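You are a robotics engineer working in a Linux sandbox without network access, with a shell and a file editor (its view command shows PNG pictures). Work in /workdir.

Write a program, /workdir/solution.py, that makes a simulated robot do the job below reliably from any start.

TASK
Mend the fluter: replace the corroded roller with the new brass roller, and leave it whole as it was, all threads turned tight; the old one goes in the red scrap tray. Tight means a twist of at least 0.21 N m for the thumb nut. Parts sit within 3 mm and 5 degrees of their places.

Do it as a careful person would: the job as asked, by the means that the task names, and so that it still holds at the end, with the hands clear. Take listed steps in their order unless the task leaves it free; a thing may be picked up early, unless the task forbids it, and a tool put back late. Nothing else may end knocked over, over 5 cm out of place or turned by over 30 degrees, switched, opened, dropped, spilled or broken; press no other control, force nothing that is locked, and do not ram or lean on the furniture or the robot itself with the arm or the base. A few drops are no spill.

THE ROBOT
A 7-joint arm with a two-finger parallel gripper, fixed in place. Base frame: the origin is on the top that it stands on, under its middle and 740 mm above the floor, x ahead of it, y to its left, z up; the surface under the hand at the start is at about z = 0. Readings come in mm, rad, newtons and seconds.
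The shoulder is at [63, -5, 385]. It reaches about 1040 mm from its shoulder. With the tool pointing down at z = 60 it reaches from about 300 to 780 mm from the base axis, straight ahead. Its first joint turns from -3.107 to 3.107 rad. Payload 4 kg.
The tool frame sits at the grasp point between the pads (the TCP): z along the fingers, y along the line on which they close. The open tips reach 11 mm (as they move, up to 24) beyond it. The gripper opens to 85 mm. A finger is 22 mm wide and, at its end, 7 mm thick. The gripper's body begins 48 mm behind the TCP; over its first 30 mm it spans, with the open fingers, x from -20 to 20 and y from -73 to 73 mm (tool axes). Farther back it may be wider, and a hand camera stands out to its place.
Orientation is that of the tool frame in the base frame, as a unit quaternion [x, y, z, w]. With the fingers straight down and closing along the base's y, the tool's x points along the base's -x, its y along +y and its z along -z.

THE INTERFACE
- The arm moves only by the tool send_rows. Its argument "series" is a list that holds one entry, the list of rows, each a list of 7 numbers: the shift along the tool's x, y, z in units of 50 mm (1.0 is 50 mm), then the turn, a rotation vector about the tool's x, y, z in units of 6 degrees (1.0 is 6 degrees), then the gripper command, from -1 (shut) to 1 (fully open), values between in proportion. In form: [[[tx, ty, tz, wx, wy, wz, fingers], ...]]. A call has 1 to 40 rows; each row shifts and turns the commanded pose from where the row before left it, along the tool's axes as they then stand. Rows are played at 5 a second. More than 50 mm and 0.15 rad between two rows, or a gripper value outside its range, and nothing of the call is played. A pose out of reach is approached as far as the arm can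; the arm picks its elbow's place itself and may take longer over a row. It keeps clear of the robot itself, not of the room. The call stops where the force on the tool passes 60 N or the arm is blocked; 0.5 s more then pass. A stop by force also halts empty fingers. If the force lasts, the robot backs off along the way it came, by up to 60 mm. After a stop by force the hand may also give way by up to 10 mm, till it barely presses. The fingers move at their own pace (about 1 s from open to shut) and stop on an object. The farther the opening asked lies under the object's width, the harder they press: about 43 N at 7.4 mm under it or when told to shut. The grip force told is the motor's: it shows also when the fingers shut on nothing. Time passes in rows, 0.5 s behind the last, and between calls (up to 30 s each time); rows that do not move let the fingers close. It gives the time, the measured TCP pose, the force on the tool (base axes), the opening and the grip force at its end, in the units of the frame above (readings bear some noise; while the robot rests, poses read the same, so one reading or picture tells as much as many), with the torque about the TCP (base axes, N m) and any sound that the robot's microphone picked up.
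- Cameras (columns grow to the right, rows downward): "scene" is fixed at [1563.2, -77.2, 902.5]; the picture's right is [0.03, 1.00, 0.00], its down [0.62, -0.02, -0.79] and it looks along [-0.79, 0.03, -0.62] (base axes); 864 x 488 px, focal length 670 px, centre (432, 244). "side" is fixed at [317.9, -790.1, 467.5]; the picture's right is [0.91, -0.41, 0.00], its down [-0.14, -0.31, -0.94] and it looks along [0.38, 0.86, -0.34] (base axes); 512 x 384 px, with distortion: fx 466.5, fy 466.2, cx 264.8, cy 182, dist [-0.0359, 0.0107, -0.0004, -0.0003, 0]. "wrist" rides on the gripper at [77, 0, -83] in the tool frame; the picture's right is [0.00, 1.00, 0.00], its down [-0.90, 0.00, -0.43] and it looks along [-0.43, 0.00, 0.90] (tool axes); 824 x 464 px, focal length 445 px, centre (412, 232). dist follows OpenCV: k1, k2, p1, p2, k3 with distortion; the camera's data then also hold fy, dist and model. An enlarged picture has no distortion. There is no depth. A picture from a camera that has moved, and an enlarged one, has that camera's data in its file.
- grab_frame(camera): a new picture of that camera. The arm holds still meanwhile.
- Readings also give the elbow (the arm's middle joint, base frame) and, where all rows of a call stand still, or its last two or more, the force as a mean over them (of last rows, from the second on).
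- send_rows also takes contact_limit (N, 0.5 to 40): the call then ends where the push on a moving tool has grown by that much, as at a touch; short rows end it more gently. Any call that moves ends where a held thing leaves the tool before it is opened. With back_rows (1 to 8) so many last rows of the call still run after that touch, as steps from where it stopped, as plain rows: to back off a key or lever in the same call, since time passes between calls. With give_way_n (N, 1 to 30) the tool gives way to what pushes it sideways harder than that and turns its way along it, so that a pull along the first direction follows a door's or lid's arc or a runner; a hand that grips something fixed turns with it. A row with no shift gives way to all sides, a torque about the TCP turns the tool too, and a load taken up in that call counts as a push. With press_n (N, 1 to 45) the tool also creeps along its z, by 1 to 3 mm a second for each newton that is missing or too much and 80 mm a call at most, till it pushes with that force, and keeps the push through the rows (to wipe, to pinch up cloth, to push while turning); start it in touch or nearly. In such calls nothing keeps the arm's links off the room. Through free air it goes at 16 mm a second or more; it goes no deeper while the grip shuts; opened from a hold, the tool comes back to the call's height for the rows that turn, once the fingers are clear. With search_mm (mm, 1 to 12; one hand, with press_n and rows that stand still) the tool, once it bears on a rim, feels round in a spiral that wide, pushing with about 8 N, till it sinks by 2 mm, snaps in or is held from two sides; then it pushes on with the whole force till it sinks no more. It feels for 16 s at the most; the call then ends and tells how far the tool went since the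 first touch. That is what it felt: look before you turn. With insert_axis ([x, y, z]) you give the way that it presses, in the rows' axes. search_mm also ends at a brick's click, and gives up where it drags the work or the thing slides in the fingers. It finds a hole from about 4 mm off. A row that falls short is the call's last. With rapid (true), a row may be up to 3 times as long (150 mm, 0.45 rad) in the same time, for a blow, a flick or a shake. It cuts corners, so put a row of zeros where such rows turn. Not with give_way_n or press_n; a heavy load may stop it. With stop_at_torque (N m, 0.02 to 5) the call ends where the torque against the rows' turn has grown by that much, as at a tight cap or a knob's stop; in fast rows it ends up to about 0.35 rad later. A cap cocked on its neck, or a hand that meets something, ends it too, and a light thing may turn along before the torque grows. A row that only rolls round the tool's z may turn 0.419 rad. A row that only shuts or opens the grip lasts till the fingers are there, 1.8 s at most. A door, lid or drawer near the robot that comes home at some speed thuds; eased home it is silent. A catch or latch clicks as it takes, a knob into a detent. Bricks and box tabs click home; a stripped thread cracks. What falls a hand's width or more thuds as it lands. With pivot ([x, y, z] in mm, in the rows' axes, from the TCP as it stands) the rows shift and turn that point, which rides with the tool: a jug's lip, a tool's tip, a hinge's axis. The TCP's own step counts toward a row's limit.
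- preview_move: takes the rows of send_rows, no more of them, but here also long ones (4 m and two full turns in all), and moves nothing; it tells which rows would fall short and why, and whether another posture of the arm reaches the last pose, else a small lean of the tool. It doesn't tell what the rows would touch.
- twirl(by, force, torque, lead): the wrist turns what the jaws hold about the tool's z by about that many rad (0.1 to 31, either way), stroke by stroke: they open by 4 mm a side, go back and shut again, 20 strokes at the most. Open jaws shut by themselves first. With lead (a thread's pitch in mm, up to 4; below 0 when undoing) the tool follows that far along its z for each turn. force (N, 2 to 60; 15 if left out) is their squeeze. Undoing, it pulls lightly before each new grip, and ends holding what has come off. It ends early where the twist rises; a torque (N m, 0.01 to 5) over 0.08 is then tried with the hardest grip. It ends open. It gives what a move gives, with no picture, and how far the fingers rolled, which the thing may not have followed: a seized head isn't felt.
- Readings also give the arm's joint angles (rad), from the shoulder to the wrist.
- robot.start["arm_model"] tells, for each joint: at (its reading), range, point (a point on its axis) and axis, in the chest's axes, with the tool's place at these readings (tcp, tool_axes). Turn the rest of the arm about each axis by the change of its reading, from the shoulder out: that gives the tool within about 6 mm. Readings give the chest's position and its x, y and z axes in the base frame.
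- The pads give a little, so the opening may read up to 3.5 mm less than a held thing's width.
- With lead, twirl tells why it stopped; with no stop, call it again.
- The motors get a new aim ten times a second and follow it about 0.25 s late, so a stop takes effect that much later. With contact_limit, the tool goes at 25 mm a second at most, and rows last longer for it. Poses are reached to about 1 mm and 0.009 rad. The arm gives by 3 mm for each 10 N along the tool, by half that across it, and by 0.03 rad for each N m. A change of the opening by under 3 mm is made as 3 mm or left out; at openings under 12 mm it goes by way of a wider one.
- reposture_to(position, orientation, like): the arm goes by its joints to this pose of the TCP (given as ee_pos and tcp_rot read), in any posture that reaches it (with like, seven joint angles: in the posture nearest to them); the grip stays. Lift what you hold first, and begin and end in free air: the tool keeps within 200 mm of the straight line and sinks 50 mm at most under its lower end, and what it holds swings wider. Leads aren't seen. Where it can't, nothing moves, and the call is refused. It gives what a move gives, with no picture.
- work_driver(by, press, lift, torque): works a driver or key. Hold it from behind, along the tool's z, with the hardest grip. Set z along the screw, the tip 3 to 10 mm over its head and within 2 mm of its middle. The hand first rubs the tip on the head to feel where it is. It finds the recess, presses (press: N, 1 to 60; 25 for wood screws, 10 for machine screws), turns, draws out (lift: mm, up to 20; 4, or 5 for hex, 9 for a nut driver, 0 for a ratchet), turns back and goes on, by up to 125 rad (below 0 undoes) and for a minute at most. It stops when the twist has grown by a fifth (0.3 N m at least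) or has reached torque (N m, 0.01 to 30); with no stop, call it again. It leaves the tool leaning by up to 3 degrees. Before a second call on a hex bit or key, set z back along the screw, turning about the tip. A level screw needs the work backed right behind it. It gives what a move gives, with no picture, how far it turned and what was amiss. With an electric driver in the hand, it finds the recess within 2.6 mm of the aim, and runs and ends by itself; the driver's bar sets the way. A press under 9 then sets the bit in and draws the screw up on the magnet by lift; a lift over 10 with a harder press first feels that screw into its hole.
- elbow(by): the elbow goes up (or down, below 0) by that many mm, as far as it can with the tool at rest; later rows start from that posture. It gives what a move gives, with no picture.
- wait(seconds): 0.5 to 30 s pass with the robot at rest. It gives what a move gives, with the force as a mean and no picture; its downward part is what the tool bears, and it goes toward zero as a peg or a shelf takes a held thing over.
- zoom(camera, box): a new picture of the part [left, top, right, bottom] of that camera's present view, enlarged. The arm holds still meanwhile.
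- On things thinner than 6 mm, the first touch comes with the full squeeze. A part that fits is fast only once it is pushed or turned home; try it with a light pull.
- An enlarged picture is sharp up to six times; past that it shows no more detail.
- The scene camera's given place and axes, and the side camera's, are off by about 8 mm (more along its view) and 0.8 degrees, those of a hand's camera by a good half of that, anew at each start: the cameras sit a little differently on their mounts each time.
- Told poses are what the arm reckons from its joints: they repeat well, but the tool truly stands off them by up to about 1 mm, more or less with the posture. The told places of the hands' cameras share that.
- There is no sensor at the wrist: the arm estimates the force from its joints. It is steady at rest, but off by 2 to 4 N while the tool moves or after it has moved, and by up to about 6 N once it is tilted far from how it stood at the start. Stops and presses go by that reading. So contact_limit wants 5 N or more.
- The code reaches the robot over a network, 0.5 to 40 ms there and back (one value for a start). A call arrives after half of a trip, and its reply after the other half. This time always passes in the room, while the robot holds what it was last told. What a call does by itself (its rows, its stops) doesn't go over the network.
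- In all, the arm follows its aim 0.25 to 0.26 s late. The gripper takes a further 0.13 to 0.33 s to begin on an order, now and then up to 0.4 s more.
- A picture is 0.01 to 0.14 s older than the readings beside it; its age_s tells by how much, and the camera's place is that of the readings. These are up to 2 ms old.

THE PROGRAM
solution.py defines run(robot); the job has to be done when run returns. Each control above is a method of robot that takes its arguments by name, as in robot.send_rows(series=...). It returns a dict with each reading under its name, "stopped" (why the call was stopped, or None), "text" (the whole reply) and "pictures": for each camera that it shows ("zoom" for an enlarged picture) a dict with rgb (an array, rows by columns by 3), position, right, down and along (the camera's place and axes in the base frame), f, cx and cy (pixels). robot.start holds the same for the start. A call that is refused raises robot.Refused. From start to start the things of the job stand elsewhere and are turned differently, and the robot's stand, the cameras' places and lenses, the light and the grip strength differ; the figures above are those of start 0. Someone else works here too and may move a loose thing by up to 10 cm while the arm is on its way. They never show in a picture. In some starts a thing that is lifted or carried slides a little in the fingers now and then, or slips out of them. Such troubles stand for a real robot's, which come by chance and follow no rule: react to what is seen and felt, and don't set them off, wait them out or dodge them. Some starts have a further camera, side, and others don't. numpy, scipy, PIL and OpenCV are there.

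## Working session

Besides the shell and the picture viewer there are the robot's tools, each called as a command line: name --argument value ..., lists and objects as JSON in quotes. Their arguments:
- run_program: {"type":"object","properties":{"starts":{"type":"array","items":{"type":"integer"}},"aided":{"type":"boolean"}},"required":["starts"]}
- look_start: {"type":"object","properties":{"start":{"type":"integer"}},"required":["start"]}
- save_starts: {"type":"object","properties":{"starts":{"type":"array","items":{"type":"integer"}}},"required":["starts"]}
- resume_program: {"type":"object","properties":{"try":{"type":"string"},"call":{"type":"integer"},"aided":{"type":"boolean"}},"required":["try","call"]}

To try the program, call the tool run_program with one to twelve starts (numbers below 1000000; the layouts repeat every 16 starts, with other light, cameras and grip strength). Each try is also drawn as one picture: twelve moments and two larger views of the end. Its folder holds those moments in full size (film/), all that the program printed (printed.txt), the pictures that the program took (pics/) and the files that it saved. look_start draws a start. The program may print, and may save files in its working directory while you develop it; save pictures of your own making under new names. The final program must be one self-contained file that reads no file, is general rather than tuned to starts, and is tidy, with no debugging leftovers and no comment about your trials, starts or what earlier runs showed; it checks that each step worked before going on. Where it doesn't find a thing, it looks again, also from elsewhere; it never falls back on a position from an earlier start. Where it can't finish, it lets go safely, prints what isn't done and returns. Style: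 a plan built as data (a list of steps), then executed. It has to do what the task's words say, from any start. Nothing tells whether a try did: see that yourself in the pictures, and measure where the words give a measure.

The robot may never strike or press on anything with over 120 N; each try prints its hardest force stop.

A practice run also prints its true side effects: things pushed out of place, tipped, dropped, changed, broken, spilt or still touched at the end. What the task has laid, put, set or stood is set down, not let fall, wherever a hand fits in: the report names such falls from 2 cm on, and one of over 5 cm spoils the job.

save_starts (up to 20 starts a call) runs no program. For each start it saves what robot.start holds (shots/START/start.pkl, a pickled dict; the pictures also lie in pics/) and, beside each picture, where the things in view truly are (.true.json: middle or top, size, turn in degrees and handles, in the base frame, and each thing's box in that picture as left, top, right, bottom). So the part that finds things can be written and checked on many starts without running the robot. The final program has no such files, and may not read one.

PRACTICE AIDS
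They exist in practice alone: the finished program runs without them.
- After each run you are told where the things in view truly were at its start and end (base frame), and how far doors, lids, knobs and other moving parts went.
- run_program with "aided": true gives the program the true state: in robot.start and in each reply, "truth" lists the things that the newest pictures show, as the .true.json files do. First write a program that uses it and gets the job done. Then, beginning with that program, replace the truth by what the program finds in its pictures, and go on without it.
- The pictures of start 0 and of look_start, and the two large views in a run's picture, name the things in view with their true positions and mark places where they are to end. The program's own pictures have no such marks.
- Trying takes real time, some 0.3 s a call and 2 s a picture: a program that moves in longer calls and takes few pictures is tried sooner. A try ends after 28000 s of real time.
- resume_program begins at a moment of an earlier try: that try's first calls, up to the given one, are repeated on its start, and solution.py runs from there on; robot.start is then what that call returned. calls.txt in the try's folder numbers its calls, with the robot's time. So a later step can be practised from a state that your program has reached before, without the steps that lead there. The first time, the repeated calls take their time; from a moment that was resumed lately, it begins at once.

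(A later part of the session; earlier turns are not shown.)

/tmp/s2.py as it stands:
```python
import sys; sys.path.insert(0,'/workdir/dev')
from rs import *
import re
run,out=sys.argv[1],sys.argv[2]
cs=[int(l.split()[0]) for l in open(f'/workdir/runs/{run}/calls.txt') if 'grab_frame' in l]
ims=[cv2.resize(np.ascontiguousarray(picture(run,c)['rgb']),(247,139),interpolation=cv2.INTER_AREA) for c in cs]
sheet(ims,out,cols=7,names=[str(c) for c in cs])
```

View /tmp/m60.png

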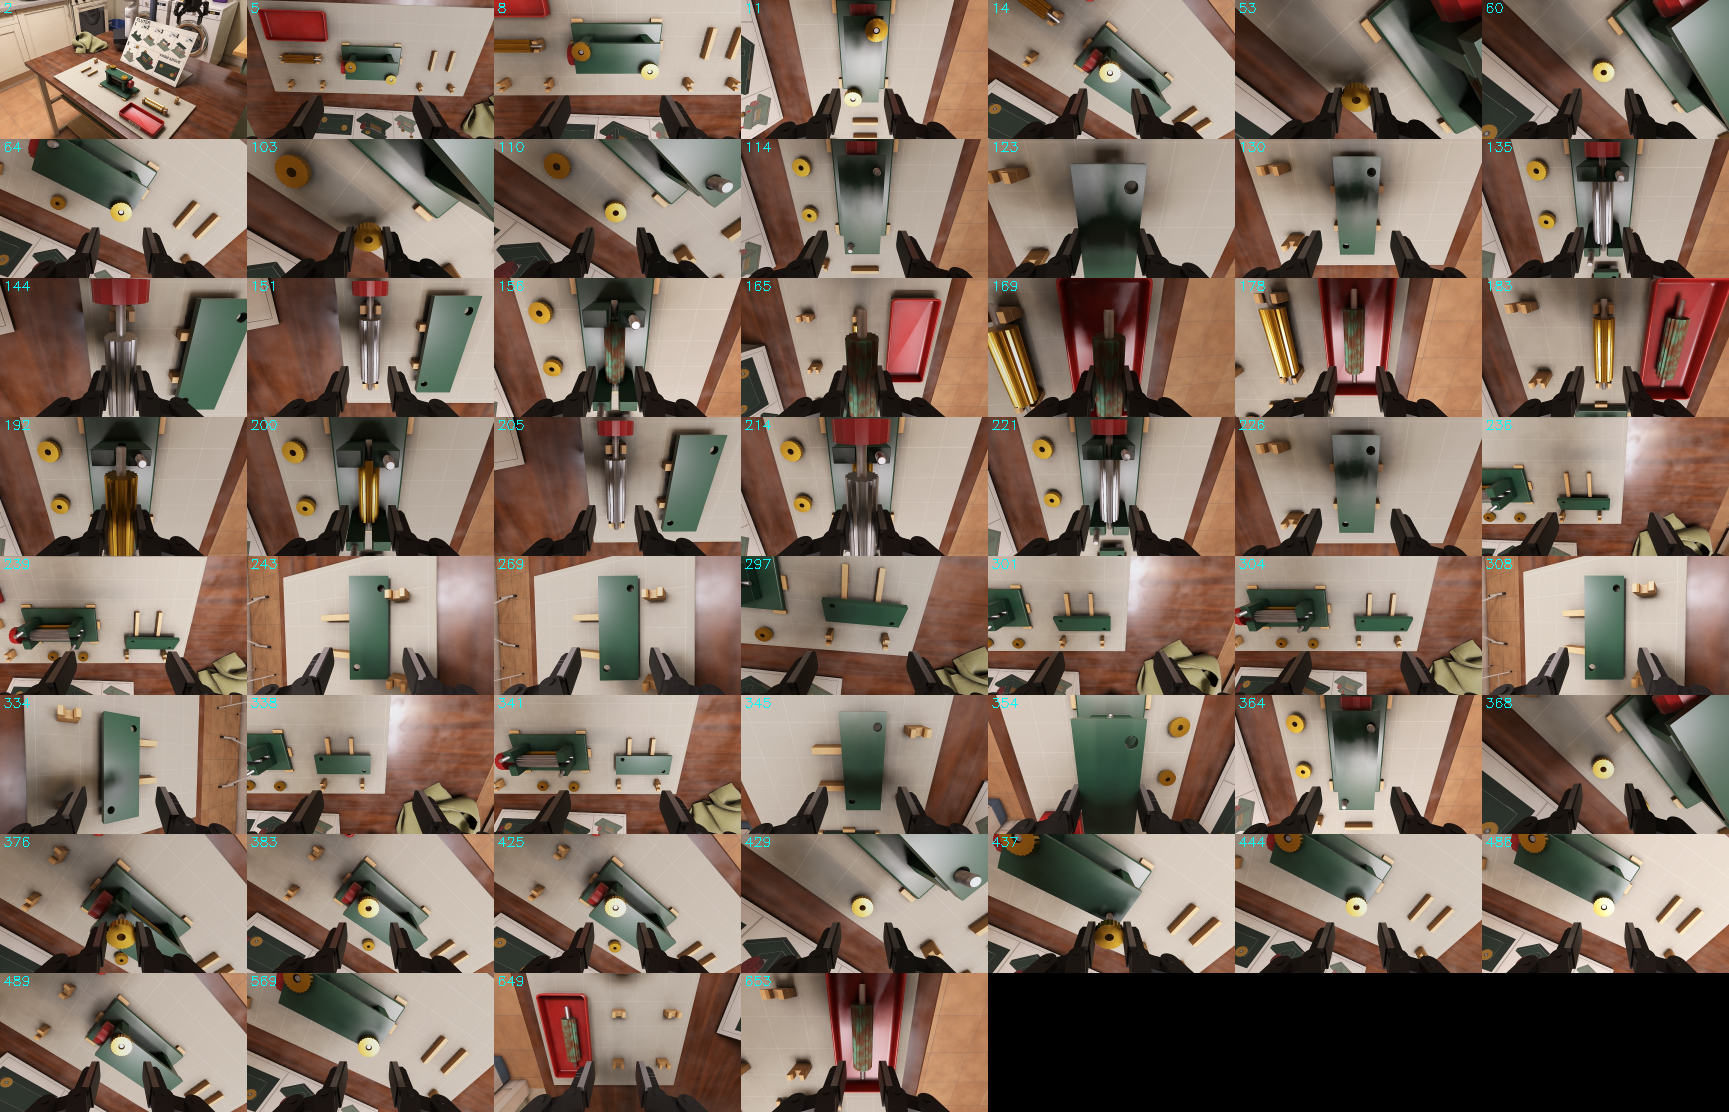

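View /tmp/m67.png

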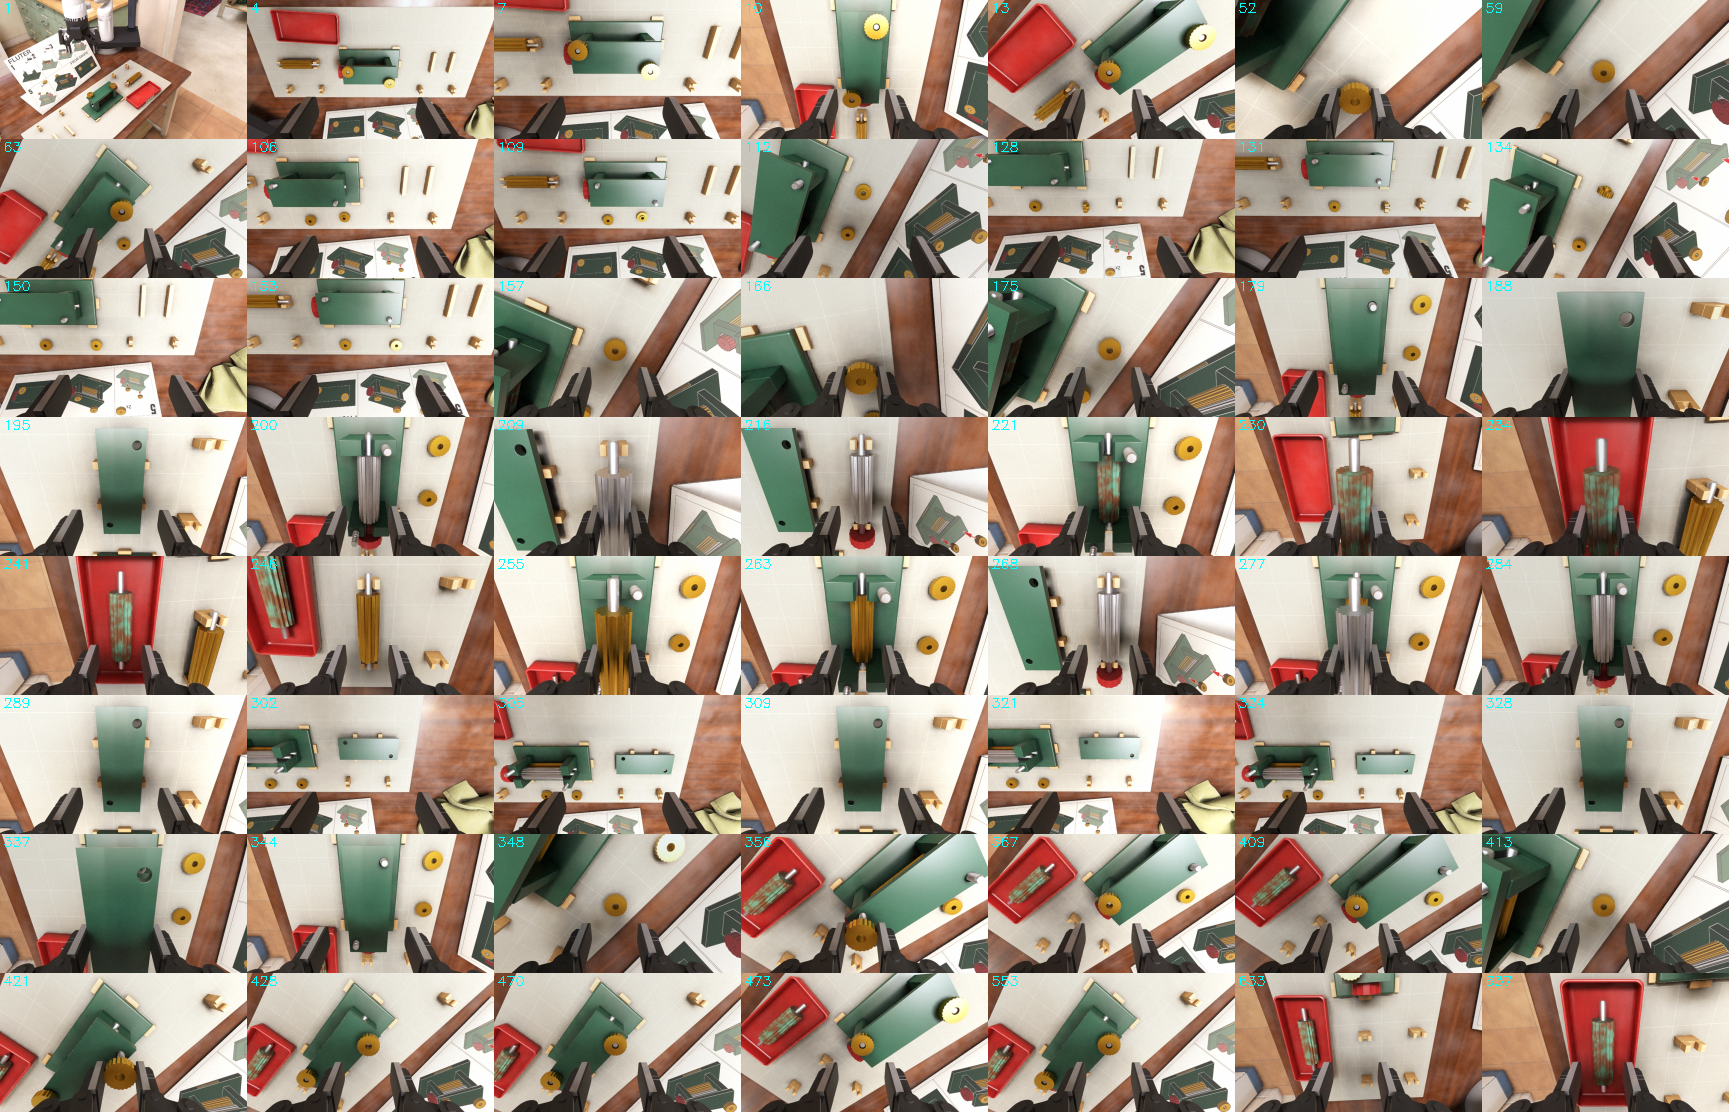

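View /tmp/m71.png

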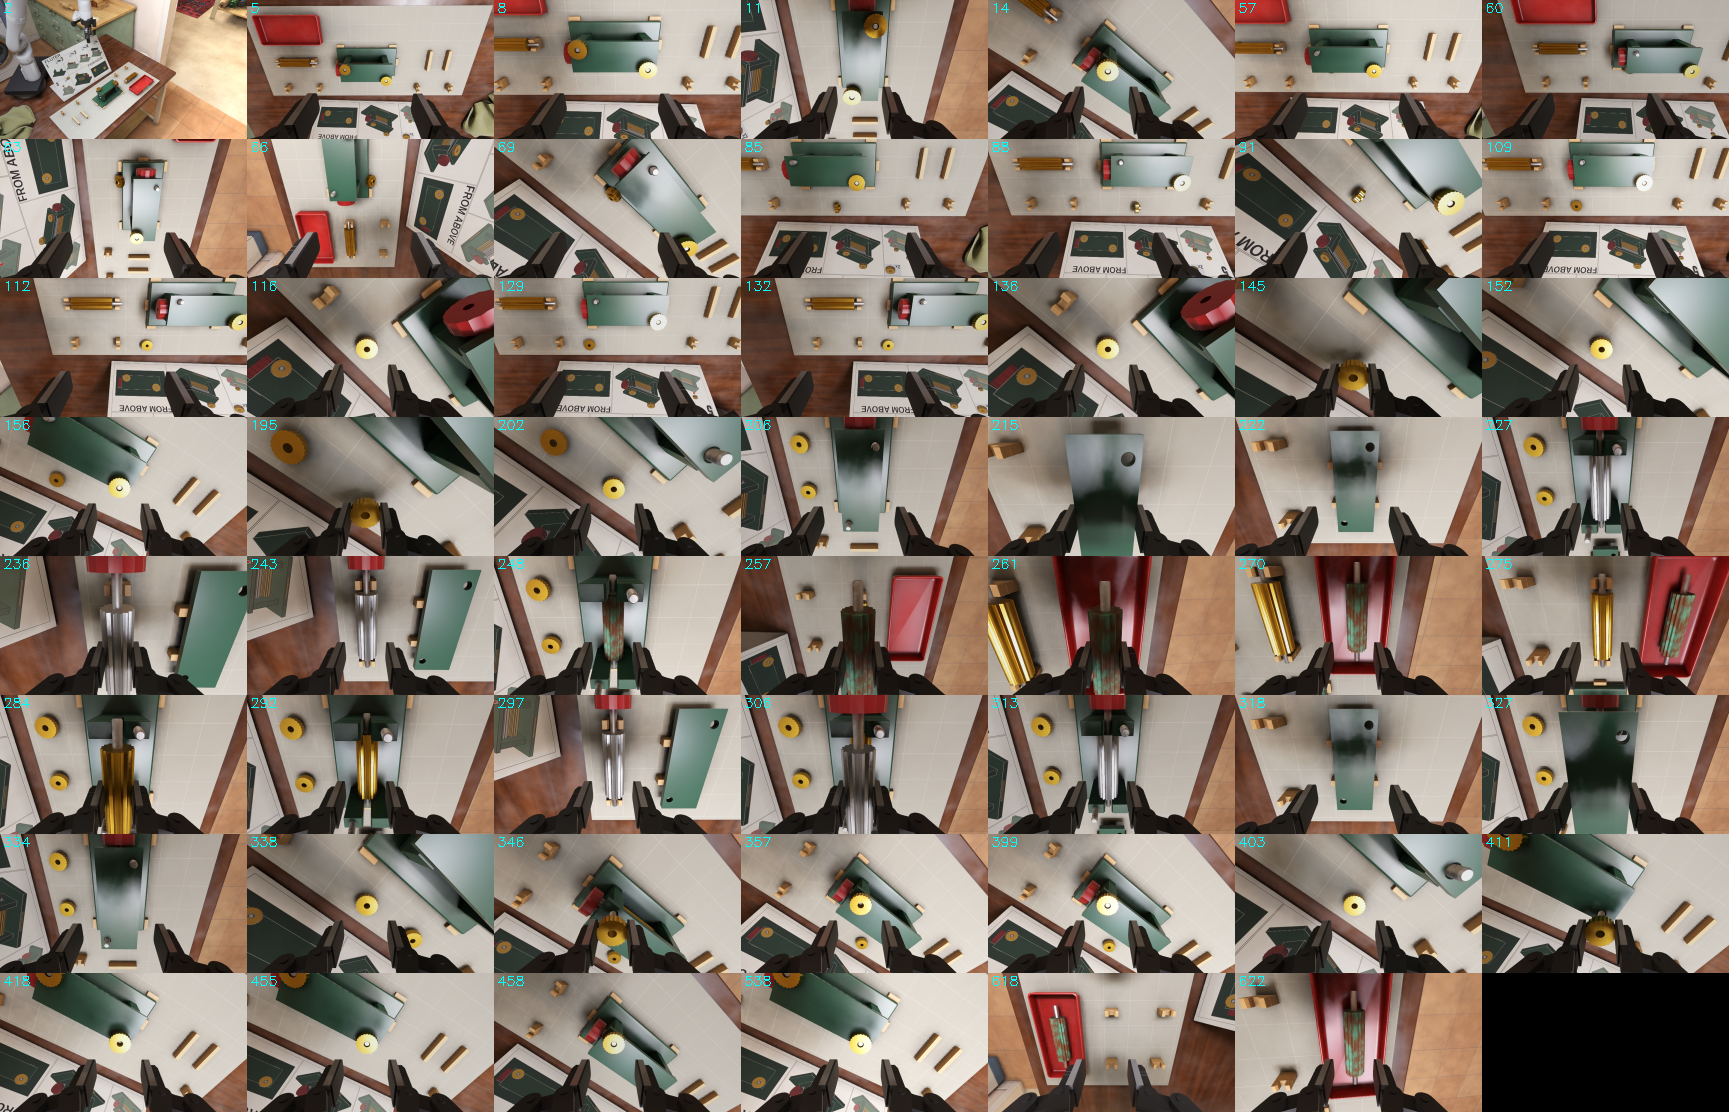

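View /tmp/m73.png

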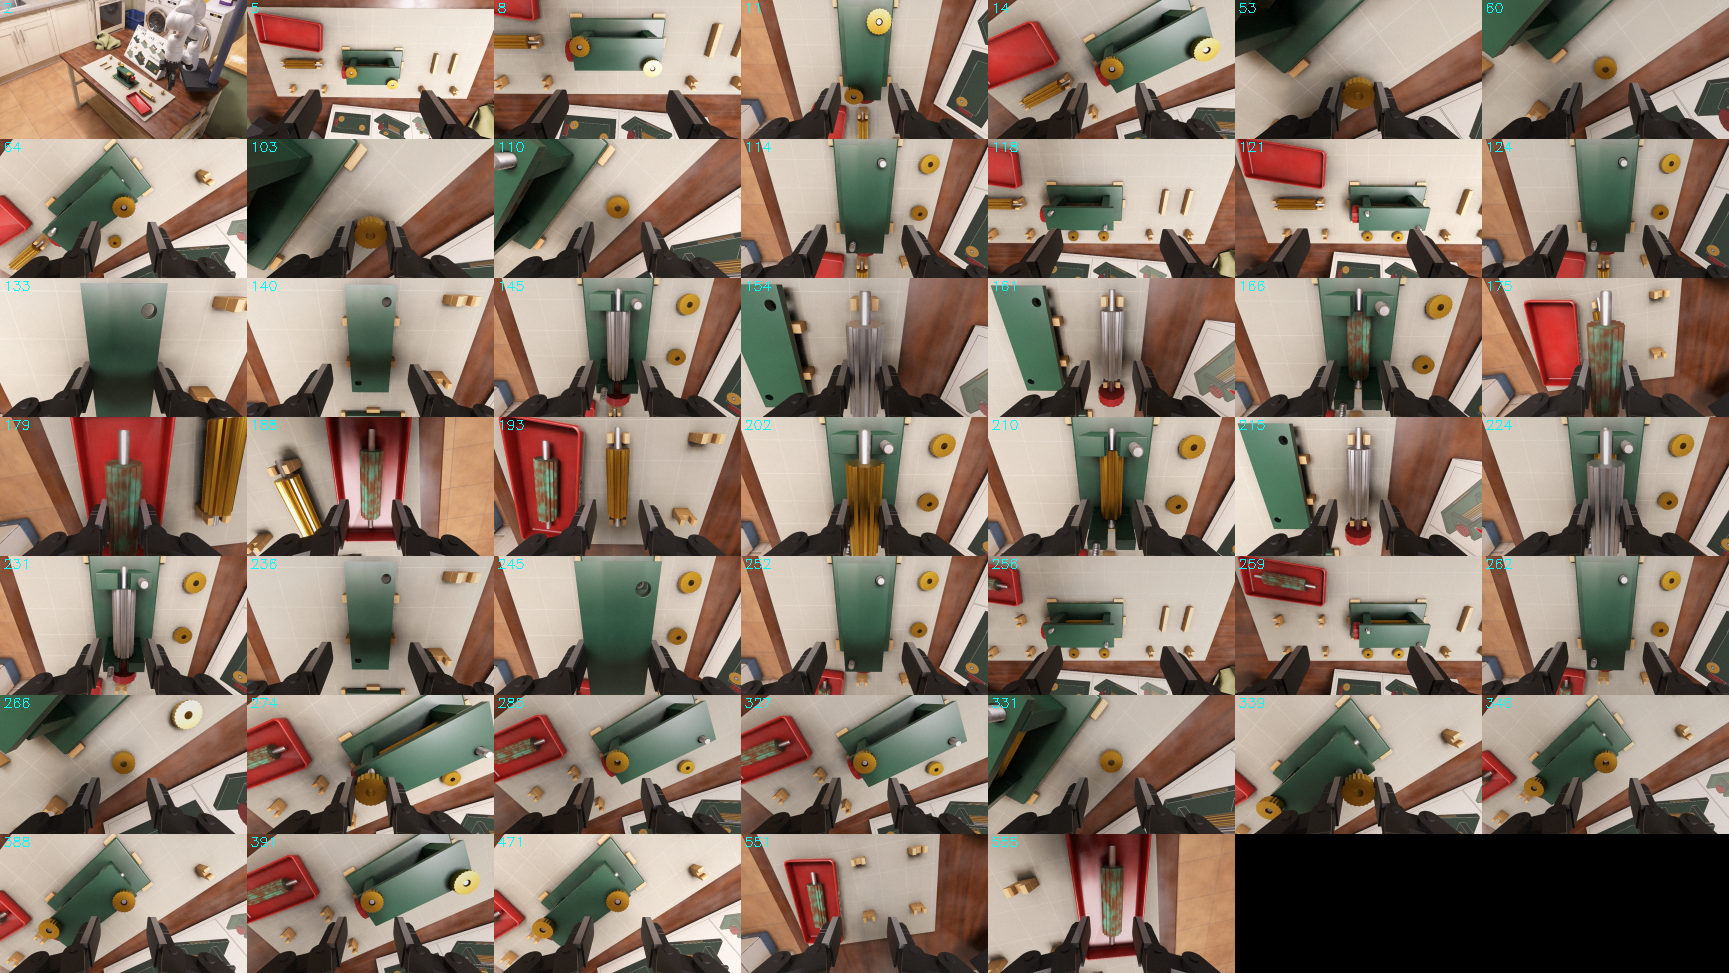

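```bash
cd /workdir; for s in 61 62 68 74; do python3 /tmp/s2.py 043_start$s /tmp/m$s.png; done; sed -n 289,330p runs/043_start67/calls.txt | tr '\n' ';'; echo; sed -n 112,130p runs/043_start71/calls.txt | tr '\n' ';'; echo;  sed -n 226,236p runs/043_start60/calls.txt | tr '\n' ';'
python3 - <<'E'
import cv2,numpy as np
a=[cv2.imread(f'/tmp/m{s}.png') for s in (61,62,68,74)]
a=[cv2.resize(i,None,fx=0.62,fy=0.62,interpolation=cv2.INTER_AREA) for i in a]
cv2.imwrite('/tmp/mA.png',np.vstack(a[:2])); cv2.imwrite('/tmp/mB.png',np.vstack(a[2:]))
E
```

```text
289 564.0 s grab_frame;290 565.8 s send_rows;291 568.1 s send_rows;292 570.2 s send_rows;293 572.5 s send_rows;294 572.9 s send_rows;295 573.6 s send_rows;296 574.9 s send_rows;297 575.8 s send_rows;298 578.1 s send_rows;299 579.4 s send_rows;300 582.3 s send_rows;301 583.0 s send_rows;302 583.0 s grab_frame;303 583.9 s send_rows;304 584.6 s send_rows;305 584.6 s grab_frame;306 599.6 s send_rows;307 602.7 s send_rows;308 603.4 s send_rows;309 603.4 s grab_frame;310 605.2 s send_rows;311 607.5 s send_rows;312 609.5 s send_rows;313 611.0 s send_rows;314 613.4 s send_rows;315 614.1 s send_rows;316 615.4 s send_rows;317 616.5 s send_rows;318 617.6 s send_rows;319 620.5 s send_rows;320 621.2 s send_rows;321 621.2 s grab_frame;322 622.1 s send_rows;323 622.8 s send_rows;324 622.8 s grab_frame;325 637.3 s send_rows;326 640.4 s send_rows;327 641.1 s send_rows;328 641.1 s grab_frame;329 642.9 s send_rows;330 645.1 s send_rows;
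112 257.1 s grab_frame;113 264.4 s send_rows;114 267.9 s send_rows;115 268.7 s send_rows;116 268.7 s grab_frame;117 270.6 s send_rows;118 272.9 s send_rows;119 275.4 s send_rows;120 277.0 s send_rows;121 278.8 s send_rows;122 279.5 s send_rows;123 280.8 s send_rows;124 281.9 s send_rows;125 282.9 s send_rows;126 284.2 s send_rows;127 286.1 s send_rows;128 286.8 s send_rows;129 286.8 s grab_frame;130 288.2 s send_rows;
226 444.7 s grab_frame;227 446.5 s send_rows;228 448.9 s send_rows;229 449.6 s send_rows;230 450.9 s send_rows;231 451.9 s send_rows;232 454.5 s send_rows;233 456.0 s send_rows;234 458.9 s send_rows;235 459.6 s send_rows;236 459.6 s grab_frame;
```

View /tmp/mA.png

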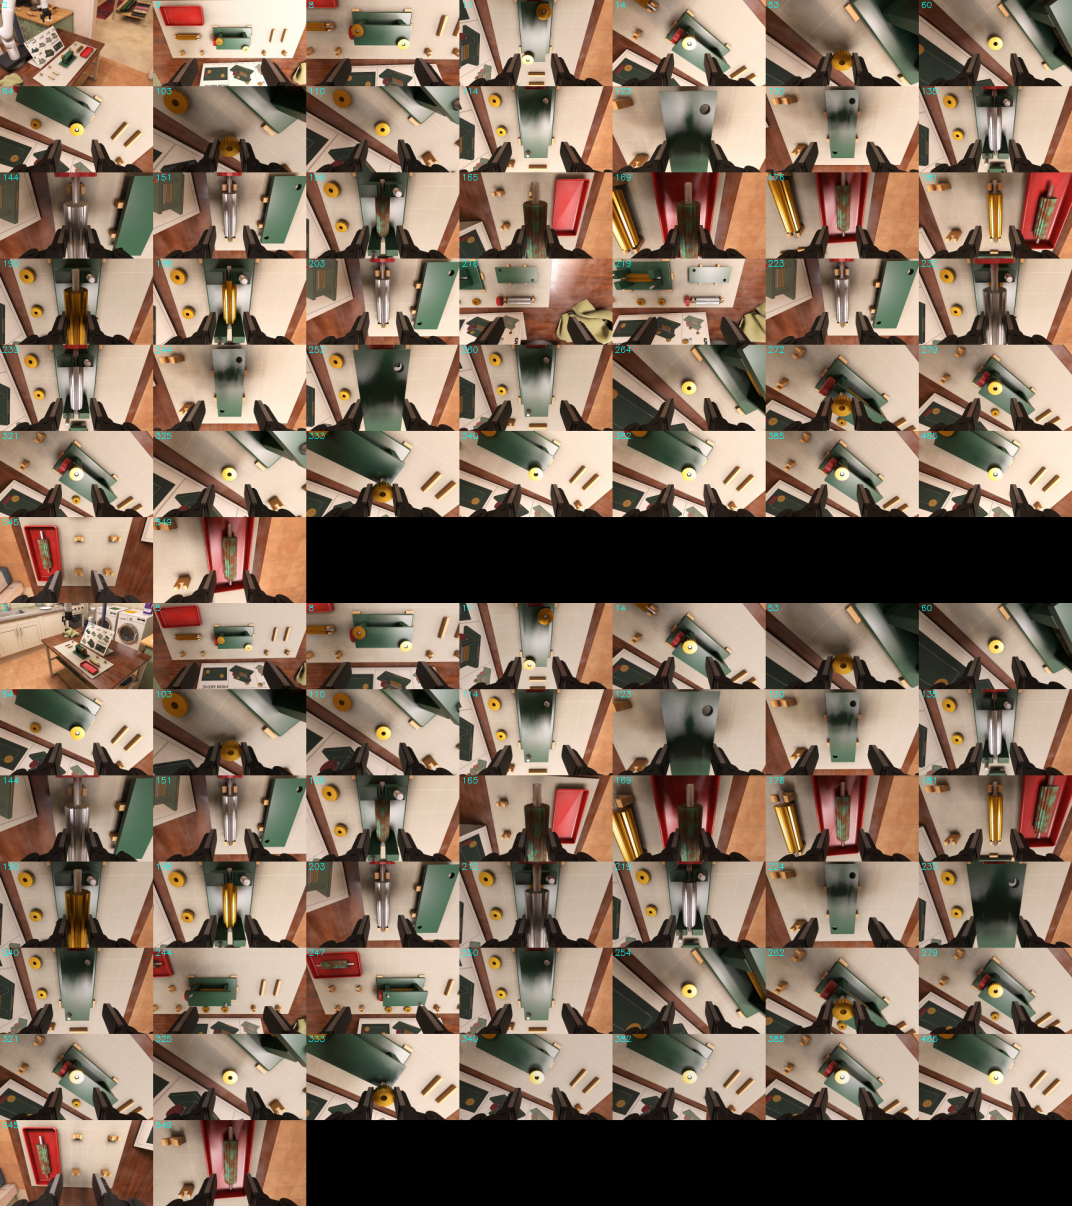

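View /tmp/mB.png

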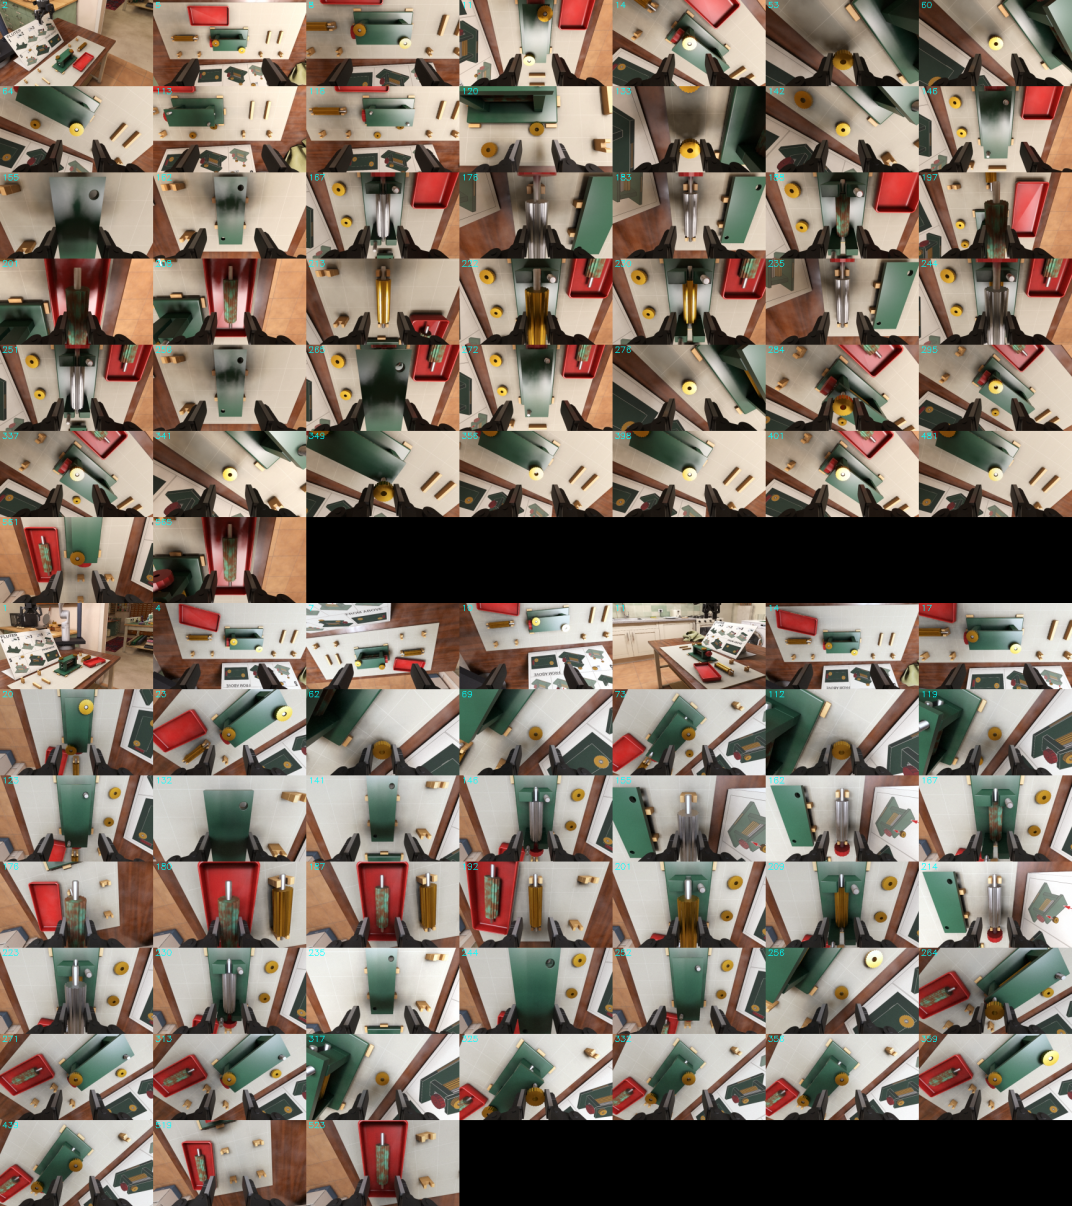

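```bash
cd /workdir; grep -n "def " dev/p4_bench.py; sed -n '/def board_guesses/,/def follow_frame/p' dev/p4_bench.py; cat dev/rs.py; cat dev/t_scene.py
```

```text
14:def is_red(red, green, blue):
18:def is_brass(red, green, blue):
22:def is_verdigris(red, green, blue):
26:def grips(below, shifts=(0,), lifts=(0,), pitches=(0,)):
33:def lying(height, roll=0.0, pitch=0.0):
54:def rim_grips(tilt, left):
62:def face_grips():
108:    def __init__(self, name, kind, seats, tint):
116:    def doubt(self, place):
122:    def __init__(self, robot, arm):
132:    def lay_out(self, board):
139:    def seat_pose(self, seat):
142:    def sits(self, part, seat):
150:    def whole(self):
157:    def known(self):
160:    def look(self):
171:    def board_guesses(self, camera):
187:    def survey(self, guess):
216:    def follow_frame(self, view):
225:    def evidence(self, thing, view):
238:    def settle(self, thing, view):
246:    def overlaps(self, thing):
251:    def guesses(self, thing, views):
267:    def weigh(self, thing, views, guess, spread):
275:    def fallen_poses(self, part, views):
296:    def weigh_fallen(self, part, views, relief, guess):
306:    def unlikeliness(self, part, relief, place):
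315:    def spot(self, thing, views):
331:    def lookouts(self, thing):
340:    def sight(self, part, hand):
347:    def viewpoint(self, part):
357:    def measure_held(self, part, view):
373:    def relief(self, part):
379:    def awkwardness(self, relief, hand, openings):
384:    def rate(self, relief, hand, in_hand, width, penalty=0.0):
394:    def grasp(self, part, place, relief):
401:    def release(self, part, seat):
409:    def way_out(self, part):
425:    def fingertips(self, part, beside):
433:    def somersault(self, yoke):
450:    def turnover(self, nut):
461:    def transfer(self, nut, quarters, relief):
    def board_guesses(self, camera):
        """Poses of the board that a fixed camera suggests, the likeliest first."""
        view = View(self.robot.grab_frame(camera=camera)["pictures"][camera])
        spots = spots_round(self.arm.shoulder * (1, 1, 0), 900, 10)
        spots = spots[view.inside(view.project(spots + (0, 0, 75)))]
        red, green, blue = view.colours(view.project(spots + (0, 0, 75))[None])[0].T
        spots = spots[(green > 1.15 * red + 3) & (green > 0.95 * blue)]
        mat, whole = Body("mat", [block(0, 0, 0, MAT, *MAT_SIZE)]), self.whole()
        guesses = []
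        for found in sightings(view, mat, spots, np.radians(np.arange(0, 180, 2)), 14, 4):
            for turn in (0, np.pi):
                whole.pose = found @ flat(0, 0, 0, turn) @ pose(0, -MAT_MIDDLE)
                fit([view], {whole: (whole.pose, (30, 30, 15, 0.02, 0.02, 0.1))}, [], (12, 8, 5, 3, 2))
                guesses.append((view.support(whole, []), flat(*whole.pose[:2, 3], 0, yaw_of(whole.pose))))
        return [guess for _, guess in sorted(guesses, key=lambda guess: -guess[0])]

    def survey(self, guess):
        """Measures the board near the guess, and with it how the hand's camera sits on its mount."""
        self.lay_out(guess)
        whole = self.whole()
        self.arm.travel(guess @ hand_at(0, -90, 340, -np.pi / 2), 340)
        view = self.look()
        locate(view, view.fingers, [], (12, 12, 12, 0, 0, 0), (5, 5, 5, 0.003, 0.003, 0.003))
        mount = inverse(view.tool) @ view.told
        self.mount_error = self.mount_error @ inverse(mount) @ inverse(view.fingers.pose) @ mount
        view.camera, view.fingers.pose = view.told @ self.mount_error, np.eye(4)
        if locate(view, whole, [], (60, 60, 0, 0, 0, 0.08), (10, 10, 3, 0.005, 0.005, 0.03), 4) < 0.6:
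            return False
        whole.pose = flat(*whole.pose[:2, 3], 0, yaw_of(whole.pose))
        views = [view]
        along = 0.0 if abs(self.arm.wrist_turn(whole.pose)) < np.pi / 2 else np.pi
        for station, opening in ((hand_at(0, 0, 220, -np.pi / 2), FULL_OPENING), (hand_at(0, 0, 200, along), 44)):
            self.arm.opening = opening
            self.arm.move(whole.pose @ station)
            views.append(self.look())
        self.mount_error = fit(views, {whole: (whole.pose, (5, 5, 0.1, 1e-4, 1e-4, 0.02))}, [],
                               (10, 7, 5, 3, 2.5, 2), self.mount_error, fingers=True)
        if np.mean([view.support(whole, []) for view in views]) < CLEARLY_SEEN:
            return False
        self.lay_out(flat(*whole.pose[:2, 3], 0, yaw_of(whole.pose)))
        self.spot(self.tray, views[1::-1])
        return True

    # Loose things

    def follow_frame(self, view):
# replay saved states offline
from lib import *
import pickle,json,types
class FakeRobot:
    class Refused(Exception): pass
    def __init__(s): s.start=pickle.load(open('/workdir/shots/0/start.pkl','rb'))
def states(run): return pickle.load(open(f'/workdir/runs/{run}/states.pkl','rb'))
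def picture(run,call):
    calls=[int(l.split()[0]) for l in open(f'/workdir/runs/{run}/calls.txt') if 'grab_frame' in l]
    fs=sorted((f for f in glob.glob(f'/workdir/runs/{run}/pics/*.json') if 'true' not in f and not os.path.basename(f).startswith('000')),key=lambda f:int(os.path.basename(f).split('_')[0]))
    if call not in calls: raise IndexError
    f=fs[calls.index(call)-len(calls)]; p=json.load(open(f))
    p['rgb']=cv2.imread(f[:-4]+'png')[...,::-1]; return p
def restore(run,call,S=None):
    st=(S or states(run))[call]; j=Job(FakeRobot()); b=j.bench
    for n,d in st['bodies'].items(): b.named[n].__dict__.update(copy.deepcopy(d))
    b.mounts,b.mount_error=st['mounts'],st['mount_error']; j.arm.aim=st['aim']
    j.arm.reading=dict(j.arm.reading,ee_pos=st['tool'][:3,3],tcp_rot=Rotation.from_matrix(st['tool'][:3,:3]).as_quat(),width=st['width'])
    try:
        v=View(picture(run,call),nudged(np.eye(4),np.median(b.mounts,axis=0)),st['width']); v.camera=v.told@b.mount_error
    except IndexError: v=None
    return j,v,st
TN={'yoke':'green yoke','top roller':'top roller','corroded roller':'corroded roller','brass roller':'new brass roller','tray':'red scrap tray','frame':'fluter frame','knob-side nut':'thumb nut','far nut':'thumb nut'}
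OFF={'yoke':(0,0,-10.75),'top roller':(9.5,0,0),'tray':(0,0,13),'frame':(0,0,60),'knob-side nut':(0,0,-7),'far nut':(0,0,-7)}
def true_pose(st,b):
    ts=[t for t in st['truth'] or [] if t['name']==TN[b.name] and 'centre' in t]
    if not ts: return None
    p=st['tool']@b.pose if b.held else b.pose
    t=min(ts,key=lambda t:length(p[:3,3]-t['centre']))
    return flat(*t['centre'],np.radians(t['yaw']))@pose(*-np.array(OFF.get(b.name,(0,0,0))))
from cal9 import *
import pickle,json,time
def truth(k):
    T={}
    for f in glob.glob(f'../shots/{k}/pics/*.true.json'):
        for t in json.load(open(f))['things']:
            if 'centre' in t: T[t['name']]=t
    y=T['green yoke']; return flat(*y['centre'][:2],0,np.radians(y['yaw']))
def moved(solids,by):
    for s in solids: s.centre=s.centre+by
    return solids
for k in (sys.argv[1:] or range(32)):
    s=pickle.load(open(f'../shots/{k}/start.pkl','rb')); B=truth(k)
    for cam in ('scene',):
        if cam not in s['pictures']: continue
        t0=time.time()
        v=View(s['pictures'][cam])
        mat=Body('mat',[block(0,0,0,MAT,720,310)])
        spots=spots_round((60,0,0),900,10); px=v.project(spots+(0,0,75)); spots=spots[v.inside(px)]
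        r,g,b=v.colours(v.project(spots+(0,0,75))[None])[0].T
        spots=spots[(g>1.15*r+3)&(g>0.95*b)]
        c=sightings(v,mat,spots,np.radians(np.arange(0,180,2)),14,4); print(len(spots),end=' ')
        t1=time.time()
        whole=Body('whole',board_solids()+frame_solids()+moved(yoke_solids(),(0,0,99))+moved(roller_solids(True),(0,0,72))+moved(nut_solids(),(55,-17,113))+moved(nut_solids(),(-55,17,113)))
        res=[]
        for p in c:
            for turn in (0,np.pi):
                whole.pose=p@flat(0,0,0,turn)@pose(0,15)
                fit([v],{whole:(whole.pose,[30,30,15,.02,.02,.1])},[],(12,8,5,3,2))
                e=change_from(B,whole.pose)
                res.append((round(v.support(whole,[]),2),np.round(e[[0,1,2,5]]*[1,1,1,57.3]).tolist()))
        print(k,cam,round(t1-t0,1),round(time.time()-t1,1),sorted(res,reverse=True)[:3])
```

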